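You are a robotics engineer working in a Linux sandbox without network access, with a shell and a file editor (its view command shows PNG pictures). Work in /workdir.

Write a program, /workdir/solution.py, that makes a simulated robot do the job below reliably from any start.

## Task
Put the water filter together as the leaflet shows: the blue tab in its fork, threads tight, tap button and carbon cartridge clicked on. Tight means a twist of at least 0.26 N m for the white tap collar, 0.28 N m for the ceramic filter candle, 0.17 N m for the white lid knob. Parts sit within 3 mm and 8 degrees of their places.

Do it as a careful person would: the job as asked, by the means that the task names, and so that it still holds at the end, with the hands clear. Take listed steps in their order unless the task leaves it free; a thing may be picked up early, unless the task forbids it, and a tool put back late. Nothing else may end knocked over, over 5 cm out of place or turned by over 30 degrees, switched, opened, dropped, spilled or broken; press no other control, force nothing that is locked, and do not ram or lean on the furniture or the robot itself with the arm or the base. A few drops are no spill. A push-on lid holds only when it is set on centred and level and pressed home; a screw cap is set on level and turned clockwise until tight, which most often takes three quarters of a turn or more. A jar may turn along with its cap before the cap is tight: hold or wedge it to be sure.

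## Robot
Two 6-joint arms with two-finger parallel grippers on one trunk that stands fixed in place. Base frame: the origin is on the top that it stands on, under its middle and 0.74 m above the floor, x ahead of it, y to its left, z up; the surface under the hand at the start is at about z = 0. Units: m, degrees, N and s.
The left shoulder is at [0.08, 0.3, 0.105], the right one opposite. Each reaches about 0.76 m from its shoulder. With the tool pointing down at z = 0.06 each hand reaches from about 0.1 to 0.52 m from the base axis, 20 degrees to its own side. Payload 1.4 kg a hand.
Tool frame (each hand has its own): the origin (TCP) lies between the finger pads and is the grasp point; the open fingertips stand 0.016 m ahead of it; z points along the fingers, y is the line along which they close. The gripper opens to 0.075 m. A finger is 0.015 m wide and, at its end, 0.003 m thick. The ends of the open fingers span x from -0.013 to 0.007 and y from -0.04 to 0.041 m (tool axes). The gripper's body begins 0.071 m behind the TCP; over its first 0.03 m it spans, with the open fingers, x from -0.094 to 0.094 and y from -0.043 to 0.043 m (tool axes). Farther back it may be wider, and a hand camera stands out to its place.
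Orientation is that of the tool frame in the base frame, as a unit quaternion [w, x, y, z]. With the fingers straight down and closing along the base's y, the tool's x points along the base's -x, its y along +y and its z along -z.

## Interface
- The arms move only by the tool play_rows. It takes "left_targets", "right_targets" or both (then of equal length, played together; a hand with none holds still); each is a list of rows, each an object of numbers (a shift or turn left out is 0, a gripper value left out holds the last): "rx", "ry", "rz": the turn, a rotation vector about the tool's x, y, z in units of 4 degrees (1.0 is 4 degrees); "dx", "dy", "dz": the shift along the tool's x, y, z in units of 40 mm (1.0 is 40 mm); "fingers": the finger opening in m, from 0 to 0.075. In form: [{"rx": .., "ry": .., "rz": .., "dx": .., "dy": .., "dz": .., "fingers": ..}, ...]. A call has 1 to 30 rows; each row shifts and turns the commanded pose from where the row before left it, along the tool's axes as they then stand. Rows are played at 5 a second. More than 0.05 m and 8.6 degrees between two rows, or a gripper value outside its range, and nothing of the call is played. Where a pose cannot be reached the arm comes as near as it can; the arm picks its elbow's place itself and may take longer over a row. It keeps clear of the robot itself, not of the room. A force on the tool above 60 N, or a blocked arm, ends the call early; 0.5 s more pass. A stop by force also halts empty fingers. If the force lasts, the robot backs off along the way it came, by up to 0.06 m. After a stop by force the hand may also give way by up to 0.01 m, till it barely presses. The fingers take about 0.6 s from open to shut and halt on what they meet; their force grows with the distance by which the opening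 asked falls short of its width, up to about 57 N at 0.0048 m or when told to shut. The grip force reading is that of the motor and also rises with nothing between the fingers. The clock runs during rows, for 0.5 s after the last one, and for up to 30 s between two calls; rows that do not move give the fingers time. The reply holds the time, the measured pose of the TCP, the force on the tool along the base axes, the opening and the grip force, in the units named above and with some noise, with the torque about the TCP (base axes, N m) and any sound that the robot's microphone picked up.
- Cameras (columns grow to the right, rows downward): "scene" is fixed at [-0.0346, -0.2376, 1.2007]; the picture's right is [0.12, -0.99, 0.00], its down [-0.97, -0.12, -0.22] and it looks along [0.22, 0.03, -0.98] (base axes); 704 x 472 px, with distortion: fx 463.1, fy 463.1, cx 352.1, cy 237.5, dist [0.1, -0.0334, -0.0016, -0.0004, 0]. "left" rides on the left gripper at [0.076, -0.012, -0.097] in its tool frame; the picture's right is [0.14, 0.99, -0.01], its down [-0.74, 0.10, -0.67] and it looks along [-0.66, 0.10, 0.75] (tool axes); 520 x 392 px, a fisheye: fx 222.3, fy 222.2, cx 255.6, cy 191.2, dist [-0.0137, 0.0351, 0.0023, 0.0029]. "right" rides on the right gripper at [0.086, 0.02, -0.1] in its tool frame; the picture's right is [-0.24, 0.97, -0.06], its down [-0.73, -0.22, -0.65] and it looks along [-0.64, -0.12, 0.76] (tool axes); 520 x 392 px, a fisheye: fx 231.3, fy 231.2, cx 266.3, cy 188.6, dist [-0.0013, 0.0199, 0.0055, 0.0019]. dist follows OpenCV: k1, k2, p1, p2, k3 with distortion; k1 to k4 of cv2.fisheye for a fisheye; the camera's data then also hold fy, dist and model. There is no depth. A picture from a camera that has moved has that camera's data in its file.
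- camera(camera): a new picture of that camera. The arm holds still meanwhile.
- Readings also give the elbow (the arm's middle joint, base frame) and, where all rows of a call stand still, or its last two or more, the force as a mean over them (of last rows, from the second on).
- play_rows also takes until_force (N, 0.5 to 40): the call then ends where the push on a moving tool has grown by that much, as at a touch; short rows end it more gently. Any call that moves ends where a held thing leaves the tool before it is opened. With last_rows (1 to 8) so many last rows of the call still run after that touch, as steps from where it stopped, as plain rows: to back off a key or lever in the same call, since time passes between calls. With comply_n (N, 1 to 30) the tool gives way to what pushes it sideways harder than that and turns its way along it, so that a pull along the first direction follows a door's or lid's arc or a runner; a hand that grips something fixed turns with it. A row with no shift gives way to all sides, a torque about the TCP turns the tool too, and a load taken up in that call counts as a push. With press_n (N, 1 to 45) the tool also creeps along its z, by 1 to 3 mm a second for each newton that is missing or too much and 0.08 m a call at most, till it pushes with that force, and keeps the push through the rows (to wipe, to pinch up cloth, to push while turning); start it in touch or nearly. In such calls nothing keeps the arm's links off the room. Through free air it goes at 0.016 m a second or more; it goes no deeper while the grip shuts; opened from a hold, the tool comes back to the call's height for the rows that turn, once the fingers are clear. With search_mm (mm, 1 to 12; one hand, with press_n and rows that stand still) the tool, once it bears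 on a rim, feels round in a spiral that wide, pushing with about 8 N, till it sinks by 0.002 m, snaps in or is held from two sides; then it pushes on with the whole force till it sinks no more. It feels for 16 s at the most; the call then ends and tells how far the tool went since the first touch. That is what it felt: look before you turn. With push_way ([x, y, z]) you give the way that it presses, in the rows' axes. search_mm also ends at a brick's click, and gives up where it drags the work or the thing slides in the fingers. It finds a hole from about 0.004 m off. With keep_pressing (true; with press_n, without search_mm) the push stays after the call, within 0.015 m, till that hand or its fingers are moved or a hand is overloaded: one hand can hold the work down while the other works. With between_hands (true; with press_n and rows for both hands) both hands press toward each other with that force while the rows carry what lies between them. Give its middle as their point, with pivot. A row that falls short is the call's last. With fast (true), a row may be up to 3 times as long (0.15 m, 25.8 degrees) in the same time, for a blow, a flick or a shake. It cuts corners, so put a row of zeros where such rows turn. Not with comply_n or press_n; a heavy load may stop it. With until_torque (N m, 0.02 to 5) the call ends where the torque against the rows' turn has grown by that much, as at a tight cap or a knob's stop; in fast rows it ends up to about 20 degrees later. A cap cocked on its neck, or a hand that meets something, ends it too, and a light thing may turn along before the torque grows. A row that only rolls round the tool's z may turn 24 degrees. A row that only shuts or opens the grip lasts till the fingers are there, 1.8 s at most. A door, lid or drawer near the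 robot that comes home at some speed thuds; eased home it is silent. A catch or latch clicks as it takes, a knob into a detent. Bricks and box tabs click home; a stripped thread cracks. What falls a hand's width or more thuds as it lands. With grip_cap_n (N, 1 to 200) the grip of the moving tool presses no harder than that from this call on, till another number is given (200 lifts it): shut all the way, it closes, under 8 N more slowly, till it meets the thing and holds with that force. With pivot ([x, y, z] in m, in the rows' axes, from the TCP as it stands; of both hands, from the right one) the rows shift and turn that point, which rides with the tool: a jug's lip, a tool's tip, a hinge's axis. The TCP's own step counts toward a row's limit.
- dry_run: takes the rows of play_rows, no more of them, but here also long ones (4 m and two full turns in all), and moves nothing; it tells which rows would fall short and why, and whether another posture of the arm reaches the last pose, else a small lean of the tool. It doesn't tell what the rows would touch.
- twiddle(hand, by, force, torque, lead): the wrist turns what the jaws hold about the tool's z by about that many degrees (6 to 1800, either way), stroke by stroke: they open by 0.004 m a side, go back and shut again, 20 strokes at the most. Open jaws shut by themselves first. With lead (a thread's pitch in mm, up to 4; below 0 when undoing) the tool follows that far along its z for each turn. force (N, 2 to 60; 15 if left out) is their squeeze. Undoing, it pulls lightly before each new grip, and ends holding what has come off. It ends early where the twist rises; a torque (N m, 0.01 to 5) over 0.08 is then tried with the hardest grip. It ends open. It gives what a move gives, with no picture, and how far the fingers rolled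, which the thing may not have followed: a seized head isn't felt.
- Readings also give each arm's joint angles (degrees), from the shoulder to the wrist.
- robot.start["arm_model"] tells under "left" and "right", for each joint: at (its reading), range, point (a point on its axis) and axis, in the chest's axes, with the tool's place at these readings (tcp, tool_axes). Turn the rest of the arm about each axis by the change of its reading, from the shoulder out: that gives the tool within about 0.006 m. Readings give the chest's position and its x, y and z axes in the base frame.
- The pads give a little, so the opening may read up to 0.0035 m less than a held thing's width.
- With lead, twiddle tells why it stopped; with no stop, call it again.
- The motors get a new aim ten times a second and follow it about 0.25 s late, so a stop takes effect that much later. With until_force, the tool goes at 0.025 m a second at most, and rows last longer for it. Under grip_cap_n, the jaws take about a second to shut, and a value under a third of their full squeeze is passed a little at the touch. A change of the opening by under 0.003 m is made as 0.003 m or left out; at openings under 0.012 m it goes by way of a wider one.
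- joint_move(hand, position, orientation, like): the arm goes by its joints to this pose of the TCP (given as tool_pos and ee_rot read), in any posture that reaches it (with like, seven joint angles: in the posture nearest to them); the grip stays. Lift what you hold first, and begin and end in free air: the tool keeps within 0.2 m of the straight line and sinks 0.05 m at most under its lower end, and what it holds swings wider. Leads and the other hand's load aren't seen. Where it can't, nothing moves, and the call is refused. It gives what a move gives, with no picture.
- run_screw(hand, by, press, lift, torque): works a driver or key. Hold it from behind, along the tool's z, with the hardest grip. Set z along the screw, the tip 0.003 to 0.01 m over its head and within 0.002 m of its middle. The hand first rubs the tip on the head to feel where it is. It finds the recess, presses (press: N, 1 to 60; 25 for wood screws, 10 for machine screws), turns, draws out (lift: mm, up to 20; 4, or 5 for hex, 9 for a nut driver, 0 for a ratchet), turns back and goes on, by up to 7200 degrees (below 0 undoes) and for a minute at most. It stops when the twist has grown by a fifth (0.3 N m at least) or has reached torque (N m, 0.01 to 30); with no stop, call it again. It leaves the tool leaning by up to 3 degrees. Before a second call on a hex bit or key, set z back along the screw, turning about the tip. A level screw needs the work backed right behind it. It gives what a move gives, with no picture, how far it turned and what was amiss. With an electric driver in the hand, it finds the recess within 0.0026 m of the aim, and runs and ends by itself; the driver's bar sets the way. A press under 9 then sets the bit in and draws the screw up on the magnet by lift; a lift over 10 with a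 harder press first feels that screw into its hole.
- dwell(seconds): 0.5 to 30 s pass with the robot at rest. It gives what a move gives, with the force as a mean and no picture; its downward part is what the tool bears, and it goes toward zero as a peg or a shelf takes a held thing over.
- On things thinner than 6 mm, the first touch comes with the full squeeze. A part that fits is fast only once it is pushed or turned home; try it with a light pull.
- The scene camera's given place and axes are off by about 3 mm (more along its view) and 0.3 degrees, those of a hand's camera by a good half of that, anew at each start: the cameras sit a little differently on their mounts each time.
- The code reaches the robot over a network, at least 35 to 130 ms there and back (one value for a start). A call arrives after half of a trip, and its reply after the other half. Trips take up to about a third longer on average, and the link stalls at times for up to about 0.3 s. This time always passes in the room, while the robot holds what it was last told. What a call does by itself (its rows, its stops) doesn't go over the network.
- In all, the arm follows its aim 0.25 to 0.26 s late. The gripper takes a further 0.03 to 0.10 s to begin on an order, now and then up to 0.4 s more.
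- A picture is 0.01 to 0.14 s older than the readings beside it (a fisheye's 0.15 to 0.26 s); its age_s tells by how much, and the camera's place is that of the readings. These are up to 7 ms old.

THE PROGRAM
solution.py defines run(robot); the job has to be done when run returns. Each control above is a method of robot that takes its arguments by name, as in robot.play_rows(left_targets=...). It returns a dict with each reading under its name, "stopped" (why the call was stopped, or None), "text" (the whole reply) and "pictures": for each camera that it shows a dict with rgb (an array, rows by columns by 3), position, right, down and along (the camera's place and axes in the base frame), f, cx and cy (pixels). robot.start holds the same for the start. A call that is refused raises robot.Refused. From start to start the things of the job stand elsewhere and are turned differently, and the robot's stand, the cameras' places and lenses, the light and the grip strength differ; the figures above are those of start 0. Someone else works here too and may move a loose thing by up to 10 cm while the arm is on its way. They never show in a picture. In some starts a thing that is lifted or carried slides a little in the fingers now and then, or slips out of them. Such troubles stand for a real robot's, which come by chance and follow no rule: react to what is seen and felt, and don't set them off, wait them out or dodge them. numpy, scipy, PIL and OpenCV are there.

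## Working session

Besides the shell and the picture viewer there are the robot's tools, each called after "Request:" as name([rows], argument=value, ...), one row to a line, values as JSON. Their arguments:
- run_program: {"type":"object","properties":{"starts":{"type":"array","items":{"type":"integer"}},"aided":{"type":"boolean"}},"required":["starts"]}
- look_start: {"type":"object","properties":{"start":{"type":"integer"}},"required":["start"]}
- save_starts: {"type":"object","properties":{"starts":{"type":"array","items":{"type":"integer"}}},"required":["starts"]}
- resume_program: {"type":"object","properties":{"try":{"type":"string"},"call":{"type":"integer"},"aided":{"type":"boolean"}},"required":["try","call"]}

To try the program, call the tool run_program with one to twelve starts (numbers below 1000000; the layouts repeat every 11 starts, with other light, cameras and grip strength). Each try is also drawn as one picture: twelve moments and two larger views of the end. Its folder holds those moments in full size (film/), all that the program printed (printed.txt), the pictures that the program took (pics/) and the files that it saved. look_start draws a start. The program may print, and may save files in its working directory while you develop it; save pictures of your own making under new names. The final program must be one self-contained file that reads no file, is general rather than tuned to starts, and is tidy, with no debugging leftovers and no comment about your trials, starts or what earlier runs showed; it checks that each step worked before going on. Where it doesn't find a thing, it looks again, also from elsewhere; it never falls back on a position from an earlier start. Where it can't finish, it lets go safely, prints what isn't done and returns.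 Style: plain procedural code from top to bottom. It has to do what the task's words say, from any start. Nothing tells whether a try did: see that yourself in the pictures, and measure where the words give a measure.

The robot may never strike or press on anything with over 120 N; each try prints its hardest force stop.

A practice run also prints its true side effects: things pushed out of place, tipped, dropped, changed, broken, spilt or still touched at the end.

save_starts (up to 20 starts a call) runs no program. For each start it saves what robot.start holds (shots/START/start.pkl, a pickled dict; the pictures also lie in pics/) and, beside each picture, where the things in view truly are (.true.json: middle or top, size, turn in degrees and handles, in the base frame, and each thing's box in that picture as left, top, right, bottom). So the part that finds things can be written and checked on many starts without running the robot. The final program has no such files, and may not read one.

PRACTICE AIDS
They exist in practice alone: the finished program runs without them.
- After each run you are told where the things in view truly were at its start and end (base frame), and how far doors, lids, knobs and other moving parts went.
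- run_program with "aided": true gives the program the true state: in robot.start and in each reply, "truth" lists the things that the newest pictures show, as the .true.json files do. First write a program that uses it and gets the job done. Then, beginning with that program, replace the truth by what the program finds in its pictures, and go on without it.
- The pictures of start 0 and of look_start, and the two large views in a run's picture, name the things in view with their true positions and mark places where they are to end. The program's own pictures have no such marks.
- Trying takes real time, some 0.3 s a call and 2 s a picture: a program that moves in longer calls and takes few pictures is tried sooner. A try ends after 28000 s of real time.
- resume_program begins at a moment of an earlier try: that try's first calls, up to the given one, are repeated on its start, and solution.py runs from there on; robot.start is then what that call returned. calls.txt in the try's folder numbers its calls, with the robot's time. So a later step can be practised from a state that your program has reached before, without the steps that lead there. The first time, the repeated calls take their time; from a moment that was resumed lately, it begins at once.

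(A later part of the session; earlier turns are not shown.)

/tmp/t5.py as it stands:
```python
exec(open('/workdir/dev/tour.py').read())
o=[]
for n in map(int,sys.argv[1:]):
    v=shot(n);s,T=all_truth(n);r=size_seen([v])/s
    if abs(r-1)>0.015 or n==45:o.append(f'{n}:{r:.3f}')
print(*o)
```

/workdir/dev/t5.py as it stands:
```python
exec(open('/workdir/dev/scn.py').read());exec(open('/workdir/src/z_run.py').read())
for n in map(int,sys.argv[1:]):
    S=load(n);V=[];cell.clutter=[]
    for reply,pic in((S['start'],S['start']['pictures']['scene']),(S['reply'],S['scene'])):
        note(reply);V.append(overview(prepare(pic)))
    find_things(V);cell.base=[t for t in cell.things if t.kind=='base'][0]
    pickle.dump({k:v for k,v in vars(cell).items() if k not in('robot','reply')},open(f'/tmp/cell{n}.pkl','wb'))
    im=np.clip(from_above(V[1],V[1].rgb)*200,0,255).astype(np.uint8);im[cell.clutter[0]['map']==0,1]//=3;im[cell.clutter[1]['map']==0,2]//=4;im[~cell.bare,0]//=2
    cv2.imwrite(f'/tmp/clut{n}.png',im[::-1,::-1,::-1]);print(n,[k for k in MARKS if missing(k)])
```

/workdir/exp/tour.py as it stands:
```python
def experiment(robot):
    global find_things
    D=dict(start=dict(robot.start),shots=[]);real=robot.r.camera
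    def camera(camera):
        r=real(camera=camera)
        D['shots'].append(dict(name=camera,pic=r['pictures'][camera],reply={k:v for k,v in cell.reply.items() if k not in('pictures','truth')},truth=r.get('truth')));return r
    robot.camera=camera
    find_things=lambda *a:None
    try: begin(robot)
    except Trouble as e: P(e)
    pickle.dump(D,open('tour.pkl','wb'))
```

```bash
cd /workdir && cmp solution.py old/plain_a.py && echo same; grep -n "0.75" src/k_build.py; wc -l src/*.py
```

```text
same
69:        if lower(arm, seated(arm, seat)) < 0.75 * spec.caught * cell.size and norm(load_offset(arm, seat)[:2]) < 0.7 * leeway:
86:        belief = belief ** (1 if count < 2 else 0.75) * (1.15 - (rim * tab ** counts[2]).max(0))
    88 src/a_geom.py
   124 src/b_bodies.py
   181 src/c_vision.py
    91 src/d_shapes.py
   120 src/e_arm.py
   265 src/f_motion.py
   167 src/g_look.py
   378 src/h_scene.py
   261 src/i_plan.py
    99 src/i_search.py
   200 src/j_hands.py
   389 src/k_build.py
   113 src/z_run.py
  2476 total
```

```bash
cd /workdir && cat src/k_build.py src/z_run.py
```

```text
# ---------------------------------------------------------------- building the filter

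# the twist that is tight, the push while tightening, and the degrees after which the thread must have run out
TWISTS = {"collar": (0.26, 9, 1200), "candle": (0.28, 24, 1200), "knob": (0.17, 18, 1900)}
WIDE, CLICKING = ("deck", "tank", "lid"), ("button", "carbon")
CLICKS = (20, 28, 35, 42, 47.5)
# the opening of the fingers that push a part home, and the forces
PUSHES = {"button": (6, CLICKS), "carbon": (6, CLICKS), "seal": (22.6, (8, 11, 15, 20, 26)), "spindle": (0, (6,)),
          "mineral": (6, (10, 18, 28, 40)), "washer": (18, (7, 12)), "sleeve": (40, (6, 9))}


def seated(arm, seat):
    """The tool's pose with its load in the seat."""
    return cell.base.pose @ seat @ inv(arm.load.hold)


def load_offset(arm, seat, joints=None):
    """How the load stands off the seat: a shift and a turn in the seat's axes."""
    return offset_of(inv(cell.base.pose @ seat) @ true_tool(arm, joints) @ arm.load.hold)


def off_seat(view, seat):
    """How the load stands off the seat in this view."""
    if not check_hold(view):
        raise Trouble(f"the {view.arm.load.kind} does not show in the fingers")
    return load_offset(view.arm, seat)


def align(arm, seat, height):
    """Brings the load to this height above the seat, by eye. A small part in a leaning hand slides ahead
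    when it lands, so it is brought in a little short."""
    bottom = (true_tool(arm) @ arm.load.hold)[:3, 3]
    giving = true_tool(arm, arm.joints - strain(arm, arm.joints, bottom, -5 * UP)) @ arm.load.hold
    slide = (inv(cell.base.pose @ seat)[:3, :3] @ (giving[:3, 3] - bottom))[:2]
    seat = seat @ shift(*-0.3 * slide * max(1 - 6 / norm(slide), 0) * (arm.load.kind in TWISTS))
    for count, gain in enumerate((1, 1, 0.6, 0.5)):
        off = off_seat(see_base(arm), seat)
        if norm(off[3:5]) > 6 and merits(arm, seated(arm, seat)[None], (height, height + 9), arm.opening, obstacles()) == -np.inf:
            raise Trouble(f"the {arm.load.kind} has slid too far in the fingers")
        if count and norm(off[:2]) < 0.7 and norm(off[3:]) < 1 and (arm.load.kind != "deck" or abs(off[5]) < 0.3):
            break
        hop(arm, shift(z=height + 3 * (count == 0)) @ seated(arm, seat @ shift(*off[:2] * (1 - gain))))


def goes_in(offs):
    """For offsets from a seat (x, y, turn): the chances that the part's rim, and that the deck's tab, go in."""
    return expit(5 - 4.5 * norm(offs[..., :2])), expit(5 - 4.5 * np.abs(offs[..., 1] + 1.7 * offs[..., 2]))


def felt_side(arm, seat, free_force, free_torque):
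    """Toward which side a wide load is off, by where it bears on the rim: a vector in the seat's axes."""
    lever = (true_tool(arm) - true_tool(arm) @ arm.load.hold)[:3, 3]
    force = arm.force - free_force
    bears = np.cross(UP, 1000 * (arm.torque - free_torque) + np.cross(lever, force)) / max(force[2], 2)
    side = (inv(cell.base.pose @ seat)[:3, :3] @ bears)[:2] / max(norm(bears), 60)
    return side * (-1 if arm.load.kind == "tank" else 1)


def peck(arm, seat):
    """Sets the load down again and again, each time where it is likeliest to go in, till it does."""
    kind, spec = arm.load.kind, PARTS[arm.load.kind]
    counts, leeway = np.array([1, 1, kind == "deck"]), 4 if kind in (*TWISTS, *CLICKING, "washer") else 7
    errors = cell.rng.standard_t(4, (2000, 3)) * (1.0, 1.0, 0.5) * counts  # that the eye may make
    belief = np.ones(len(errors))
    for count in range(16):
        before, free = arm.joints, (arm.force, arm.torque)
        if lower(arm, seated(arm, seat)) < 0.75 * spec.caught * cell.size and norm(load_offset(arm, seat)[:2]) < 0.7 * leeway:
            return
        side, view = felt_side(arm, seat, *free) * (kind in WIDE), snap(arm)
        locate(view, cell.base)
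        off = off_seat(view, seat)
        if off[2] + norm(off[:2]) * (kind in TWISTS) < spec.caught and norm(off[:2]) < leeway:
            return
        if off[2] < min(spec.caught, spec.rim - spec.seat - 7):
            raise Trouble(f"the {kind} slid past its place")
        if askew(off) or spec.flat and norm(off[3:5]) > 17:
            raise Trouble(f"the {kind} has turned in the fingers")
        place, rests = cell.base.pose @ seat, off[[0, 1, 5]] * counts
        landed = load_offset(arm, seat, before)[[0, 1, 5]] * counts
        offs = np.linspace(landed, rests, 7)[1:, None] + errors
        rim, tab = goes_in(offs)
        by_rim = np.exp(2 * (1 - rim[-1]) * (offs[-1, :, :2] @ side) / norm(offs[-1, :, :2]))
        on_fork = counts[2] * (1 - 0.7 * tab[-1]) * (1 + rim[-1]) / 2
        belief = belief ** (1 if count < 2 else 0.75) * (1.15 - (rim * tab ** counts[2]).max(0))
        belief *= (1 - on_fork) * by_rim + on_fork * np.exp(2 * side[0])
        drift = 0.9 if count % 2 else 0.3  # the share of its slide that the load may make before it lands
        aims = -cell.rng.choice(errors, 300, p=belief / belief.sum())
        rim, tab = goes_in(aims[:, None] + errors)
        x, y, turn = aims[((rim * tab ** counts[2]) @ belief).argmax()] - landed - drift * (rests - landed)
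        hop(arm, place @ shift(x, y, 7) @ spin("z", turn) @ inv(place) @ true_tool(arm))
    arm.shunned.append((arm.joints, 20, 10))
    raise Trouble(f"the {kind} does not go into its place")


def look_past(arm, tool):
    """Looks at the filter from both sides of this tool pose, at which the load hides it."""
    for aside in (tool @ shift(y=side) for side in (-85, 85)):
        if merits(arm, aside[None], (0,), arm.opening, obstacles()) > 8:
            travel(arm, aside)
            with suppress(Lost):
                see_base(arm)


def put_in(arm, seat):
    """Lowers the load into its place, as far as it goes with a light push."""
    spec = PARTS[arm.load.kind]
    height = (spec.rim - spec.seat) * cell.size + 4
    if arm.load.kind == "lid":
        look_past(arm, shift(z=height + 24) @ seated(arm, seat))
    travel(arm, shift(z=height + 9) @ seated(arm, seat))
    if arm.load.kind == "tank":  # it passes the candles with room to spare, and the deck shows only from lower down
        check_hold(snap(arm))
        settle(arm, shift(z=height + 9) @ seated(arm, seat), 2)
        height = 10
        if press(arm, 4, 30) < 65:
            raise Lost("the tank does not pass the candles")
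    align(arm, seat, height)
    if arm.load.kind != "seal":
        return peck(arm, seat)
    lower(arm, seated(arm, seat), 2)  # it is squashed in the fingers, so it is laid on top of the neck and let spring back
    play(arm, [row(fingers=opening) for opening in np.arange(arm.opening, 31 * cell.size, 3.1)[1:] for _ in range(2)])


def fingertips(seat):
    """A function that gives the tool's pose with its fingertips at a height above the seat."""
    return lambda turn, tilt, height=0: (cell.base.pose @ seat @ spin("z", turn) @ shift(z=height) @ grow(1 / cell.size)
                                         @ spin("y", -tilt) @ DOWN @ shift(-5.5, 0, -16))


def start_seal(seat):
    """Works the seal onto the top of the tap's neck. The tap's body is as wide as the seal, so fingers that shut
    on it bring the seal to the middle. Then they press it level with the neck's top."""
    tips, wide = fingertips(seat), PARTS["seal"].width * cell.size + 8
    arm, tilt, turn, stroke = best_hand(tips, (8, 14, 20, 28), (-6, 15, 36), wide, True)
    turns = turn - np.linspace(0, min(stroke, 100), 3)
    park(other(arm))
    travel(arm, tips(turn, tilt, 36), wide)
    if askew(seat_fit(see_base(arm), "seal", seat)):
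        return
    for turn in turns:
        move(arm, tips(turn, tilt, -6) @ shift(3), 8)
        play(arm, [row(fingers=0)] * 3 + [row(fingers=wide)] * 2, grip_cap_n=5)
    for turn in turns[::-2]:
        rise(arm, tips(turn, tilt, 34)[2, 3] - true_tool(arm)[2, 3])
        move(arm, tips(turn, tilt, 34))
        set_fingers(arm, 19 * cell.size, 3, grip_cap_n=200)
        if askew(seat_fit(see_base(arm), "seal", seat)):
            break
        hop(arm, tips(turn, tilt, 28))
        lower(arm, tips(turn, tilt, 16), 4)
    rise(arm, 20)


def push_home(kind, seat):
    """Pushes the part down with the fingertips, harder and harder; one that clicks on, till it clicks. Gives the arm."""
    opening, forces = PUSHES[kind]
    tips, start = fingertips(seat @ shift(z=SHAPES[kind][0]["high"][2])), PARTS[kind].caught + 4
    arm, tilt, turn, _ = best_hand(tips, (8, 14, 20, 28, 36, 44), (0, start + 12), opening + 3, False)
    park(other(arm))
    travel(arm, tips(turn, tilt, start + 12))
    if askew(seat_fit(see_base(arm), kind, seat)):
        return arm
    set_fingers(arm, opening * cell.size, 3, grip_cap_n=200)
    settle(arm, tips(turn, tilt, start), 0.4)
    inward = -apply(cell.base.pose, seat[:3, 3] * (1, 1, 0)) + cell.base.pose[:3, 3]
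    if lower(arm, tips(turn, tilt), 5) > 8 and kind == "seal":  # a fingertip rests on the neck
        play(arm, [row(fingers=arm.opening + 3.1)] * 12, press_n=4, push_way=push_way(arm))
        lower(arm, tips(turn, tilt), 5)
    for force in forces:
        bear(arm, apply(true_tool(arm), (5.5, 0, 16)), force, [0] * 5, inward / 650 - UP)
        if clicked() or kind not in CLICKING and true_tool(arm)[2, 3] < tips(turn, tilt, 1)[2, 3]:
            break
    rise(arm, HOVER)
    set_fingers(arm, 45, 2)
    return arm


def clicked():
    return "snap" in cell.heard or "click" in cell.heard


def twist(arm, kind, seat, degrees, firmly=False):
    """Turns the part in the fingers clockwise, by this much at most. Tells whether it is tight now.
    For the last bit, or all the way if firmly, the hand bears down hard, so that nothing turns along."""
    tight, hard_push, _ = TWISTS[kind]
    start, push = true_tool(arm), hard_push if firmly else 7
    centre = np.r_[apply(cell.base.pose, seat[:3, 3])[:2], apply(start, (0, 0, 8))[2]]
    bear(arm, centre, push, [0])
    if not bear(arm, centre, push, np.linspace(0, -degrees, int(degrees / 7.5) + 2)[1:], until_torque=0.55 * tight):
        return False
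    for count in range(20):
        felt = (arm.torque + np.cross(true_tool(arm)[:3, 3] - centre, arm.force) / 1000)[2]
        wanting = 1.4 * tight + 0.05 - felt
        if count and wanting < 0:
            return True
        if -offset_of(true_tool(arm) @ inv(start))[5] > degrees - 4 or count > 3 and felt < 0.6 * tight:
            break
        push = hard_push + 2 * np.clip(count - 2, 0, 3) * (kind != "collar")
        bear(arm, centre, float(push), [-np.clip(1 + 10 * wanting, 1.5, 3.5) * (count > 0)] * 3)
    return False


def wall_grasp(arm, around):
    """The arm's best pinch on the base's wall, well clear of the shape around: its turn, tilt and way; or None."""
    options = [(tilt, way) for tilt in PARTS["base's wall"].tilts for way in (0, 180)]
    tools = np.array([grasp_of("base's wall", cell.base.pose, TURNS, tilt, way) for tilt, way in options])
    merit = merits(arm, tools, (0, HOVER), 30, obstacles() + around)
    merit += 0.05 * norm(tools[..., :3, 3] - apply(cell.base.pose, (0, TAP_Y, 0)))
    i, j = np.unravel_index(merit.argmax(), merit.shape)
    return (TURNS[j], *options[i]) if merit.max() > 12 else None


def hold_base(arm, around):
    """The arm holds the base by its wall, so that it cannot swing round its tap."""
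    if not (pinch := wall_grasp(arm, around)):
        return park(arm)
    if not arm.calibrated:
        calibrate(arm)
    travel(arm, shift(z=HOVER) @ grasp_of("base's wall", cell.base.pose, *pinch), 30)
    see_base(arm)
    move(arm, shift(z=HOVER * 0.8) @ grasp_of("base's wall", cell.base.pose, *pinch))
    settle(arm, grasp_of("base's wall", cell.base.pose, *pinch), 1)
    grip(arm, "base's wall")


def screw(kind, seat):
    """Screws the part down, stroke by stroke, till it is tight. Gives the arm."""
    name = "candle's top" if kind == "candle" else kind
    width = PARTS[name].width * cell.size

    def grasp(turn, tilt, height=3):
        return grasp_of(name, cell.base.pose @ seat @ shift(z=height), turn, tilt)

    arm, tilt, turn, stroke = best_hand(grasp, PARTS[name].tilts, (0, 20), width + 14, True)
    if kind == "collar":
        postures = joints_for(arm, np.concatenate([grasp(turn - np.linspace(0, stroke, 4), tilt, lift) for lift in (3, HOVER)]))
        hold_base(other(arm), sum((arm_shape(arm, joints) for joints in postures), []))
    else:
        park(other(arm))
    travel(arm, grasp(turn, tilt, 30), width + 14)
    before, height = cell.base.pose, 5
    for done in np.arange(0, TWISTS[kind][2] + 900, stroke):
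        loosen(BASE, (1, 1, 1))
        off = seat_fit(see_base(arm), kind, seat)
        height = height if off is None else np.clip(off[2] - 2, 3, 12)
        dragged = -offset_of(inv(before) @ cell.base.pose)[5]
        if dragged > 40:
            break
        rows = rows_through(arm, joints_for(arm, line(true_tool(arm), grasp(turn, tilt, height), 8.0)))
        play(arm, rows + [row(), row(fingers=width - 8)], grip_cap_n=200)
        if not width - 5 < arm.opening < width + 4:
            raise Trouble(f"the fingers missed the {kind}")
        if twist(arm, kind, seat, stroke, dragged > 8 or done > TWISTS[kind][2]):
            for hand in (arm, other(arm)) if kind == "collar" else (arm,):
                let_go(hand)
            return arm
        rows, arm.strain = easing(arm) + [row(fingers=width + 14)], 0.0
        back = offset_of(grasp(turn, tilt) @ inv(true_tool(arm)))[5]
        turns = np.linspace(turn - back, turn, int(abs(back) / 14) + 2)[1:]
        play(arm, rows + rows_through(arm, joints_for(arm, grasp(turns, tilt, height + 1)), pace=1.8), fast=True)
    rise(arm, HOVER)
    raise Trouble(f"the {kind} does not get tight")


def present(view, kind, found, screen):
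    """Whether a fit on the filter is borne out: by its colour, or because the edges that the part would hide don't show."""
    if PARTS[kind].flat:
        return coloured(view, kind, found.pose, screen)
    edges = visible_edges(view, cell.built, cell.base.pose, screen)
    behind = hidden(placed(SHAPES[kind], found.pose), apply(cell.base.pose, edges[0]), view.pose[:3, 3])
    return found.score > agreement(view, [each[behind] for each in edges], cell.base.pose) + 0.08


def seat_fit(view, kind, seat):
    """How far the part sits off its seat, as a shift and a turn; None if it shows neither there nor stuck above it."""
    screen, best, most = screen_for(view, cell.base) + placed(cell.built, cell.base.pose), None, LEAST
    spread = np.array([1.0, 1.0, 3, 1.5, 1.5, 3 if kind == "deck" else 0.01] if kind in WIDE else [0.7, 0.7, 4, 3, 3, 0.01])
    guesses = [shift(z=height) for height in np.arange(0, PARTS[kind].caught + 3, 9)]
    guesses += [spin("z", turn) @ shift(4.5, 0, 13) @ spin("y", 48) @ spin("z", -turn) for turn in TURNS[::4] if kind == "seal"]
    for number, guess in enumerate(guesses):
        found = fit(view, SHAPES[kind], cell.base.pose @ seat @ guess, spread * (2, 2, 1, 3, 3, 1) ** np.sign(number), screen)
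        off = offset_of(inv(cell.base.pose @ seat) @ found.pose)
        merit = found.score - 0.08 * (number > 0) - 0.006 * found.values @ found.values
        if merit > most and off[2] > -6 and present(view, kind, found, screen):
            best, most = off, merit
    return best


def seat_check(arm, kind, seat):
    """Looks how the part sits. The filter is found anew first, if enough of it shows."""
    loosen(BASE, (1.5, 1.5, 1))
    view = snap(arm)
    if edges_in_view(view, cell.base) > 40:
        locate(view, cell.base)
    return seat_fit(view, kind, seat)


def askew(off):
    return off is not None and norm(off[3:5]) > 28


def sits(off):
    """A part that is all the way down cannot lean much, whatever it seems to do."""
    return off is not None and -4 < off[2] < 2.4 and norm(off[3:5]) < (7 if off[2] > 0.5 else 11)


def inspect(kind, seat, arm=None):
    """Looks how the part sits: from where this arm is, and unless it sits well, from two other sides."""
    tips = fingertips(seat @ shift(z=SHAPES[kind][0]["high"][2] + PARTS[kind].caught + 14))
    show_on_filter(kind, seat)
    offs = [seat_check(arm, kind, seat)] if arm else []
    if not any(map(sits, offs)):
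        with suppress(Trouble):
            arm, tilt, turn, stroke = best_hand(tips, (20, 32, 44, 56, 68), (0,), 45, True)
            park(other(arm))
            for turn in (turn, turn - stroke):
                travel(arm, tips(turn, tilt), 45)
                offs.append(seat_check(arm, kind, seat))
    offs = [off for off in offs if off is not None]
    return np.median(offs, 0) if offs else None


def show_on_filter(kind=None, seat=None):
    """Gives the filter the shape of what is built, and of a part that rests on it still loose."""
    loose = placed(SHAPES[kind], seat @ shift(z=0 if cell.loose.fast else 3)) if kind else []
    cell.base.shape, cell.base.cover = cell.built + loose, loose * (kind in WIDE)
    cell.base.face = cell.built[cell.covered:] + loose * (kind in TWISTS)


def add_to_filter(kind, seat, off):
    """From now on the part belongs to the filter's shape. What comes on a wide part goes by where that part lies."""
    if kind in WIDE:
        play_in_seat = shift(*off[:2]) @ spin("z", off[5])
        cell.base.pose, cell.built = cell.base.pose @ play_in_seat, placed(cell.built, inv(play_in_seat))
    cell.covered = len(cell.built) if kind in ("deck", "lid") else cell.covered
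    cell.built = cell.built + placed(SHAPES[kind], seat)
    cell.fitted, cell.loose = cell.fitted + [kind], None
    show_on_filter()


def place(kind, seat):
    """Brings a part to its seat and lets go of it, after a first stroke if it is one to screw on. Gives the arm."""
    plan = fetch(kind, cell.base.pose @ seat)
    arm, cell.heard = plan.arm, ""
    loosen(BASE, (0.4, 0.4, 0.15))
    put_in(arm, seat @ spin("z", plan.put * (kind != "deck")))
    cell.things.remove(arm.load)
    cell.loose, arm.load = arm.load, None
    cell.loose.fast = twist(arm, kind, seat, plan.stroke) if kind in TWISTS else kind in CLICKING and clicked()
    show_on_filter(kind, seat)
    let_go(arm)
    return arm


def take_off(seat, off):
    """Takes a part that sits badly off the filter again."""
    thing = cell.loose
    thing.pose, thing.fast = cell.base.pose @ seat @ nudge([*off[:3], *off[3:] * 42 / max(norm(off[3:]), 42)]), False
    show_on_filter()
    plan = planner(thing, thing.pose, cell.base.pose @ seat, True)(thing.pose)
    if plan and thing.kind not in TWISTS:
        park(other(plan.arm))
        travel(plan.arm, shift(z=HOVER) @ grasp_of(thing.kind, thing.pose, plan.pick, plan.tilt, plan.way), open_width(thing.kind))
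        take(thing, plan)
        cell.things.append(thing)
        cell.loose = None


def fasten(kind, seat, arm):
    """Screws or clicks the part on, or pushes it down if it sticks, and checks that it sits in its place."""
    thing, clicks = cell.loose, kind in CLICKING
    for count in range(3):
        if kind in TWISTS and not thing.fast:
            arm, thing.fast = screw(kind, seat), True
        elif kind in PUSHES and not thing.fast and (count or clicks or kind == "seal"):
            if kind == "seal":
                start_seal(seat)
            arm, thing.fast = push_home(kind, seat), clicks and clicked()
        off = inspect(kind, seat, arm)
        if thing.fast and (clicks or off is None or off[2] < 4) or sits(off) and (not clicks or count == 2):
            return add_to_filter(kind, seat, off)
        if off is None:
            raise Lost(f"the {kind} does not show in its place")
        if kind not in PUSHES or askew(off):
            break
    take_off(seat, off)
    raise Trouble(f"the {kind} did not sit well")


# ---------------------------------------------------------------- the job

ATTEMPTS = 12
STEPS = [(kind, stud) for kind in PARTS if kind in MARKS for stud in range(MARKS[kind][0])]


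def begin(robot):
    set_up(robot)
    cell.clutter = [box((-100, 900), (-1200, 1200), (-10, 130)), box((600, 900), (-1200, 1200), (0, 400))]
    for arm in cell.arms:
        rise(arm, 50)
    survey()
    if not cell.base:
        raise Trouble("the filter's base is not to be seen")
    cell.table_top = table_top()
    cell.studs = sorted(STUDS, key=lambda stud: -sum(norm(apply(cell.base.pose, (*stud, 0)) - arm.foot[:3, 3]) for arm in cell.arms))


def put_aside(arm):
    """Sets the load down on the bare table, or back where it came from.
    If it has slid too far for that, the hand goes there as it was at the grasp."""
    thing = arm.load
    turns, poses = np.zeros(1) if lies(thing.pose) or thing.kind == "deck" else TURNS, list(free_places(thing))
    if thing.home is not None and distances(obstacles(), apply(thing.home, skin(thing.shape))).min() > -2:
        poses += [thing.home] * bool(lies(thing.home) == lies(thing.pose))
    for hold in (thing.hold, thing.taken):
        for pose in poses:
            merit = merits(arm, pose @ spin("z", turns) @ inv(hold), (0, HOVER), arm.opening + 13, obstacles())
            if merit.max() > (0 if pose is thing.home else 8):
                thing.hold = hold
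                return set_down(arm, pose, turns[merit.argmax()])
    raise Trouble(f"there is no room to set the {thing.kind} down")


def lift_hands():
    """Opens the hands that hold nothing, and lifts both clear."""
    for arm in cell.arms:
        if not holds(arm):
            set_fingers(arm, arm.opening + 13, 3)
        rise(arm, min(130 if arm.load else 60, max(340 - true_tool(arm)[2, 3], 30)))


def seek(kind, scene):
    """Searches for a part of this kind, if one is missing after the survey with this scene view."""
    if cell.base and missing(kind):
        search(kind, scene)
        cell.mistaken, cell.toppled = [], cell.toppled - {kind}


def look_on_filter(kind, seat):
    """Looks whether a part that is missing has stayed behind on its seat."""
    if cell.base and missing(kind):
        cell.loose = new_thing(kind, None)
        cell.loose = None if inspect(kind, seat) is None else cell.loose
        show_on_filter(cell.loose and kind, seat)


def recover(kind, seat):
    """After a mishap: lifts the hands clear, finds what has gone astray and sets down what a hand still holds."""
    lift_hands()
    scene = survey()
    if not cell.loose and PARTS[kind].flat:
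        look_on_filter(kind, seat)
    if not cell.loose:
        seek(kind, scene)
        look_on_filter(kind, seat)
    for arm in cell.arms:
        if arm.load:
            put_aside(arm)


def do_step(kind, stud):
    """Fits one part, with some more tries if anything goes wrong."""
    seat = seat_of(kind, stud)
    for attempt in range(ATTEMPTS):
        try:
            if attempt:
                recover(kind, seat)
            if not cell.base:
                raise Lost("the filter's base is not to be seen")
            if cell.loose and inspect(kind, seat) is None:
                seek(kind, survey())
                cell.loose = cell.loose if missing(kind) else None
            show_on_filter(cell.loose and kind, seat)
            return fasten(kind, seat, None if cell.loose else place(kind, seat))
        except Trouble as trouble:
            print(f"{kind}: {trouble}")
    raise Trouble(f"the {kind} could not be fitted")


def finish():
    """Sets down what a hand still holds and takes both hands away."""
    lift_hands()
    for arm in cell.arms:
        if arm.load:
            put_aside(arm)
        park(arm)


def run(robot):
    try:
        begin(robot)
        for kind, stud in STEPS:
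            do_step(kind, stud)
        print("The filter is put together.")
    except Trouble as trouble:
        print(f"Stopped: {trouble}. Not done:", ", ".join(kind for kind, _ in STEPS[len(cell.fitted):]))
    try:
        finish()
    except Trouble as trouble:
        print(f"The hands stay where they are: {trouble}")
```

```bash
cd /workdir && ls runs/085_start83; grep -v "^ *$" runs/085_start83/log.txt | grep -n -i -E "stop|seal:|Trouble|Lost|force" | head -40; tail -40 runs/085_start83/log.txt | cut -c1-220; cat exp/t5.py
```

```text
calls.txt
film
film.png
fits.pkl
fits00.jpg
fits01.jpg
fits02.jpg
fits03.jpg
fits04.jpg
fits05.jpg
fits06.jpg
fits07.jpg
fits08.jpg
fits09.jpg
fits10.jpg
fits11.jpg
fits12.jpg
fits13.jpg
fits14.jpg
fits15.jpg
fits16.jpg
fits17.jpg
fits18.jpg
fits19.jpg
fits20.jpg
fits21.jpg
fits22.jpg
fits23.jpg
fits24.jpg
fits25.jpg
log.txt
p0.pkl
pics
printed.txt
solution.py
2:seal: no seal is to be seen
19:seal: the seal did not sit well
49:seal: the seal did not sit well
79:seal: the seal did not sit well
91:[458|736]   >> stopped in row 3 (left hand): the held thing left the tool; the commanded pose is now the measured one
92:seal: the seal slipped out of the fingers
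118:[504|809]   >> stopped in row 1 (left hand): the force on the tool passed its limit at 60 N (the readings are from after the stop); the commanded pose is now the measured one
130:seal: the seal does not show in its place
142:    raise Trouble(f"the {kind} could not be fitted")
143:<run_path>.Trouble: the seal could not be fitted
[484|780] examine view seal[137.   1.  -1.] [137.3   1.4  -1.4] 5 -> fit(0.94 v0.0 l0)
[485|780] go_above seal[137.   1.  -1.] plan(left w0 t20 -70>0 sFalse m33) -> True
[488|787] lower left [136.4   3.8   9.7] 3 -> 6.2 F[-1.   0.   4.6] T[0.08, -0.09, 0.04] o45.2 z15.9
[490|792] grip left seal 0 -> None F[-0.1  0.1 -0.1] T[0.0, -0.01, 0.0] o14.8 z16.3
[494|795] check_hold view -> fit(0.73 v0.5 l1) slid [-0.3  0.2  0.1 -0.1  0.6  0. ]
[494|795] off_seat view [   0.  -124.1   71.5] -> [-2.6  0.4 33.4 -0.1  0.5  0.3]
[496|797] check_hold view -> fit(0.71 v0.6 l1) slid [-0.4  0.   0.2 -0.1  1.3  0. ]
[496|797] off_seat view [   0.  -124.1   71.5] -> [-0.1 -2.2 24.3  0.1  0.9 -0. ]
[498|799] check_hold view -> fit(0.66 v0.9 l0) slid [-0.5 -0.   0.4 -0.1  1.6  0. ]
[498|799] off_seat view [   0.  -124.1   71.5] -> [ 1.   2.4 20.6 -0.1  0.2 -0.2]
[500|802] check_hold view -> fit(0.69 v0.6 l0) slid [-0.3  0.1  0.2  0.1  1.3  0. ]
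[500|802] off_seat view [   0.  -124.1   71.5] -> [ 0.9  0.5 21.7  0.4 -0.1  0. ]
[502|807] lower left [230.2  29.1  85.5] 2 -> 17.8 F[-0.4  0.1  3. ] T[-0.02, -0.03, 0.01] o14.8 z103.3
[504|809]   >> stopped in row 1 (left hand): the force on the tool passed its limit at 60 N (the readings are from after the stop); the commanded pose is now the measured one
[505|811] KEPT p0.pkl
[505|811] best_hand fn (8 14 20 28) (-6 15 36) 36.9 True -> (left 28 90.0 90.0)
[521|841] lower left [230.   28.7 100.2] 4 -> 2.0 F[-1.2  2.3  6.4] T[0.05, 0.01, 0.01] o18.4 z102.3
[528|854] lower left [228.1  25.4 100.2] 4 -> 2.2 F[-1.  -0.8  6.1] T[0.05, 0.04, 0.02] o18.4 z102.4
[529|855] best_hand fn (8 14 20 28 36 44) (0 33) 25.6 False -> (left 20 20.0 0.0)
[537|866] lower left [230.6  26.4  89.3] 5 -> -3.2 F[ 0.4 -0.5  3.1] T[0.09, 0.04, 0.01] o21.2 z86.1
[538|868]   bear 8 0 moved [0.4 0.5 0.1] [ 0.  -0.3 -0.1] F[-0.5 -0.2  6.6] T[0.01, 0.04, 0.02] o21.2 z86.2 
[541|870] seat_check left seal [   0.  -124.1   71.5] -> None
[541|870] best_hand fn (20 32 44 56 68) (0) 45 True -> (left 20 60.0 120.0)
[544|874] seat_check left seal [   0.  -124.1   71.5] -> None
[547|879] seat_check left seal [   0.  -124.1   71.5] -> None
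seal: the seal does not show in its place
Traceback (most recent call last):
  File "solution.py", line 2569, in run
    try: experiment(Spy(robot))
         ~~~~~~~~~~^^^^^^^^^^^^
  File "solution.py", line 2611, in experiment
    steps(0,1)
    ~~~~~^^^^^
  File "solution.py", line 2577, in steps
    P('=== STEP',i,STEPS[i]);do_step(*STEPS[i]);P(base_truth(),truth(STEPS[i][0]));keep(f's{i+1}.pkl')
                             ~~~~~~~^^^^^^^^^^^
  File "solution.py", line 2453, in do_step
    raise Trouble(f"the {kind} could not be fitted")
<run_path>.Trouble: the seal could not be fitted
real 629 MB 367 cpu 72 {'play_rows': [128, 179, 412], 'dry_run': [72, 27, 0], 'camera': [82, 48, 0], 'play_rows+load': [52, 105, 125], 'dry_run+load': [14, 5, 0], 'play_rows+press+load': [10, 32, 37], 'play_rows+press': 
def experiment(robot):
    restore(robot,'083_start83/p0.pkl');DEV.calls=176
    cell.loose=None;cell.toppled={'seal'};show_on_filter();trace('look_on_filter')
    for a in cell.arms: a.load=None
    steps(0,1)
ATTEMPTS=6
```

```bash
cd /workdir && cat src/j_hands.py; grep -n "shunned" src/*.py
```

```text
# ---------------------------------------------------------------- picking up and setting down

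STIFFNESS = np.radians([350, 350, 350, 15, 15, 12]) * 1000  # of the joints, in N mm a degree


def push_way(arm, way=-UP):
    """This direction of the room in the axes of the arm's rows."""
    here, there = links(arm, joints_for(arm, np.array([shift(*way * step) @ true_tool(arm) for step in (0, 10)])))[3]
    step = (inv(here) @ there)[:3, 3]
    return (step / norm(step)).tolist()


def press(arm, force, rows):
    """Goes down till the hand pushes with this light force. Gives how far it sank."""
    before = true_tool(arm)[2, 3]
    play(arm, [row()] * rows, press_n=force, push_way=push_way(arm))
    return before - true_tool(arm)[2, 3]


def strain(arm, joints, point, force):
    """By how much the soft joints give at these readings, when the hand pushes on the point with this force."""
    held = apply(inv(true_tool(arm, joints)), point)
    return np.degrees(force @ slopes_of(lambda q: apply(true_tool(arm, q), held), joints)) / STIFFNESS


def bear(arm, point, force, turns, way=-UP, **options):
    """Pushes squarely on the point while the hand swings round it through these turns; the push stays on.
    The joints are sent on by as much as they give. Tells whether a torque ended the swing."""
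    joints = joints_for(arm, shift(*point) @ spin("z", np.array(turns, float)) @ shift(*-point) @ true_tool(arm))
    strained = np.clip([q + strain(arm, q, point, force * way / norm(way)) for q in joints], LOW, HIGH)
    stopped = play(arm, rows_through(arm, strained), press_n=force - 2.5, push_way=push_way(arm, way), **options)
    arm.strain = 0.0 if stopped else strained[-1] - joints[-1]
    return stopped


def lower(arm, goal, force=4):
    """Lets the hand down gently to the goal's height, or till it rests. Gives how far above the goal it ends."""
    for _ in range(6):
        left = true_tool(arm)[2, 3] - goal[2, 3]
        rows = int(np.clip(left / 2 + 3, 4, 30))
        sunk = press(arm, force, rows)
        if left - sunk < 0.5 or sunk < 0.2 * rows:
            break
    return true_tool(arm)[2, 3] - goal[2, 3]


def grip(arm, kind, slanting=False):
    spec = PARTS[kind]
    least, most = spec.width * cell.size + np.array([-19 if spec.flat else -7, 22 if slanting else 4])
    set_fingers(arm, 0, 4, grip_cap_n=spec.squeeze)
    if spec.flat and arm.opening > most:  # the fingertips stick on the table
        play(arm, [row(np.array(push_way(arm, UP)) * 0.4)] * 2 + [row()] * 8)
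    if not least < arm.opening < most:
        raise Trouble(f"the fingers missed the {kind}: they stand {arm.opening:.0f} mm apart")


def shows_from_elsewhere(arm, thing):
    """Whether a small thing that this hand's camera misses shows at its place from another side."""
    arm.shunned.append((arm.joints, 20, 10))
    view = thing.kind in LEANS and look_at(place_of(thing.kind, thing.pose))
    return bool(view and locate(view, thing))


def go_above(thing, plan):
    """Takes the hand above its grasp, by eye. Tells whether the plan still holds there."""
    arm, planned = plan.arm, thing.pose

    def above(height):
        return shift(z=height) @ grasp_of(thing.kind, thing.pose, plan.pick, plan.tilt, plan.way)

    park(other(arm))
    travel(arm, above(HOVER), open_width(thing.kind, plan.way))
    watch(thing, 3 if thing.faint else 8)
    for count in range(4):
        view, cell.last_seen = snap(arm), place_of(thing.kind, thing.pose)
        found = locate(view, thing)
        rival = not count and thing.kind in LEANS and examine(view, thing, place_of(thing.kind, thing.pose), 5 if found else 15)
        if rival and rival.score > max(GOOD - 0.05, found.score + 0.08 if found else 0):  # it rests another way
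            thing.pose = rival.pose
            return False
        if not found and not thing.faint and shows_from_elsewhere(arm, thing):
            thing.faint = True
            return False
        if not found or within_filter(thing.kind, thing.pose):
            cell.things.remove(thing)
            cell.mistaken.append(thing)
            raise Lost(f"the {thing.kind} is not where it was seen")
        off = offset_of(inv(planned) @ thing.pose)
        margin = joint_margin(joints_for(arm, np.array([above(0), above(HOVER)]))).min()
        if norm(off[:3]) > (16 if plan.merit > 20 else 6) or norm(off[3:]) > 8 or margin < 0:
            return False
        if norm(true_tool(arm)[:2, 3] - above(0)[:2, 3]) < 4:
            break
        move(arm, above(HOVER * 0.8))
    return not barred(arm, joints_for(arm, line(true_tool(arm), above(0), 15.0)))


def take(thing, plan):
    """Goes down on the thing from above it, grips it and lifts it. For a flat thing, the fingers feel for the table."""
    arm, spec = plan.arm, PARTS[thing.kind]
    aim = grasp = grasp_of(thing.kind, thing.pose, plan.pick, plan.tilt, plan.way)
    if spec.flat and thing is not cell.loose:
        move(arm, shift(z=4) @ grasp, 8.0)
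        aim = shift(z=lower(arm, shift(z=-6) @ grasp, 3) - 6) @ grasp
        if norm((true_tool(arm) - aim)[:3, 3]) > 1.2:
            hop(arm, aim)
    else:
        move(arm, grasp, 8.0)
        settle(arm, grasp @ shift(z=2 * spec.flat), 0.8)
    off = offset_of(inv(true_tool(arm)) @ aim)
    thing.hold = nudge(off * (1, 0, 1, 0, 1, 0)) @ inv(grasp) @ thing.pose @ spin("z", plan.pick)
    thing.taken = thing.grasped = thing.hold = thing.hold @ spin("z", -plan.pick * (thing.kind == "deck"))
    grip(arm, thing.kind, plan.way % 180)
    arm.load, thing.faint = thing, False
    rise(arm, HOVER)
    if thing is cell.loose:  # it may stick on the filter, and gentle fingers are slow to shut
        play(arm, [row()] * 10)
    else:
        thing.home = thing.pose
    if not holds(arm):
        if spec.aside:  # it may still hang by its very edge
            lower(arm, shift(z=8) @ grasp, 3)
        raise Lost(f"the {thing.kind} did not come along")


def holds(arm):
    """Whether the hand still has its load. A thin wall is not felt between the fingers, so it has to show."""
    spec = arm.load and PARTS[arm.load.kind]
    if spec and not (check_hold(snap(arm)) if spec.aside else arm.opening > 0.3 * spec.width):
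        lose(arm.load)
    return bool(arm.load)


def let_go(arm):
    squashed = arm.load and PARTS[arm.load.kind].flat
    set_fingers(arm, (PARTS[arm.load.kind].width * cell.size if squashed else arm.opening) + 13, 3)
    arm.load = None
    rise(arm, HOVER)


def set_down(arm, pose, turn):
    """Sets the load down on the table at this pose, with the hand at this turn round it."""
    thing = arm.load
    turned = pose @ spin("z", turn * (thing.kind != "deck"))
    goal = turned @ inv(thing.hold)
    travel(arm, shift(z=25) @ goal)
    check_hold(snap(arm))
    better = turned @ inv(thing.hold)
    if norm(offset_of(inv(goal) @ better)) > 4 and merits(arm, better[None], (10, 25), arm.opening, obstacles()) > -np.inf:
        travel(arm, shift(z=25) @ (goal := better))
    if lower(arm, shift(z=-16) @ goal) < 1:
        cell.bare &= norm((MAP - pose[:3, 3])[..., :2]) > 80
        raise Trouble(f"there is no table under the {thing.kind}")
    thing.pose, thing.stopovers = pose, thing.stopovers + 1
    let_go(arm)
    view = snap(arm)
    if lies(pose) and (found := examine(view, thing, place_of(thing.kind, pose), 10)) and found.score > LEAST:
        thing.pose = found.pose
    watch(thing, 3)
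    locate(view, thing)


def drag(thing):
    """Drags a part out of a corner or into reach, if the fingertips get there."""
    cell.last_seen, cell.mistaken = place_of(thing.kind, thing.pose), cell.mistaken + [thing]
    if not (plan := best_drag(thing)):
        return
    arm, hand, way = plan
    park(other(arm))
    travel(arm, shift(*place_of(thing.kind, thing.pose) + 20 * UP) @ hand, 0)
    watch(thing, 5)
    if locate(snap(arm), thing):
        start = shift(*place_of(thing.kind, thing.pose)) @ hand
        settle(arm, shift(z=12) @ start, 1)
        lower(arm, shift(z=-6) @ start, 2)
        path = joints_for(arm, line(true_tool(arm), shift(*way) @ true_tool(arm), 3.0))
        wide = thing.kind in WIDE
        play(arm, [row()] * 6 * wide + rows_through(arm, path), press_n=8 if wide else 2, push_way=push_way(arm))
        rise(arm, HOVER)


def fetch(kind, goal):
    """Picks up a part of this kind so that it can be put at the goal, by way of a stopover if need be."""
    for _ in range(12):
        if not any(thing.kind == kind for thing in cell.things):
            raise Lost(f"no {kind} is to be seen")
        thing, plan, stopover = next_carry(kind, goal)
        if not plan:
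            drag(thing)
            raise Lost(f"the {lose(thing)} lay where no hand could grip it")
        if stopover is None and not plan.arm.calibrated:
            calibrate(plan.arm)
        if go_above(thing, plan):
            take(thing, plan)
            if stopover is None:
                return plan
            set_down(plan.arm, stopover, plan.put)
    raise Trouble(f"the {kind} cannot be picked up")
src/e_arm.py:108:                                 strain=0.0, shunned=[], saw_base=-np.inf, block=slice(i * count, (i + 1) * count))
src/f_motion.py:180:    bars = [(posture, min(14, 0.8 * np.abs(ends - posture).max(1).min())) for posture, _, cost in arm.shunned if cost == np.inf]
src/f_motion.py:248:            arm.shunned.append((way[int(short[1]) - 1], 7, np.inf))
src/i_plan.py:64:    for posture, within, cost in arm.shunned:
src/j_hands.py:61:    arm.shunned.append((arm.joints, 20, 10))
src/k_build.py:93:    arm.shunned.append((arm.joints, 20, 10))
```

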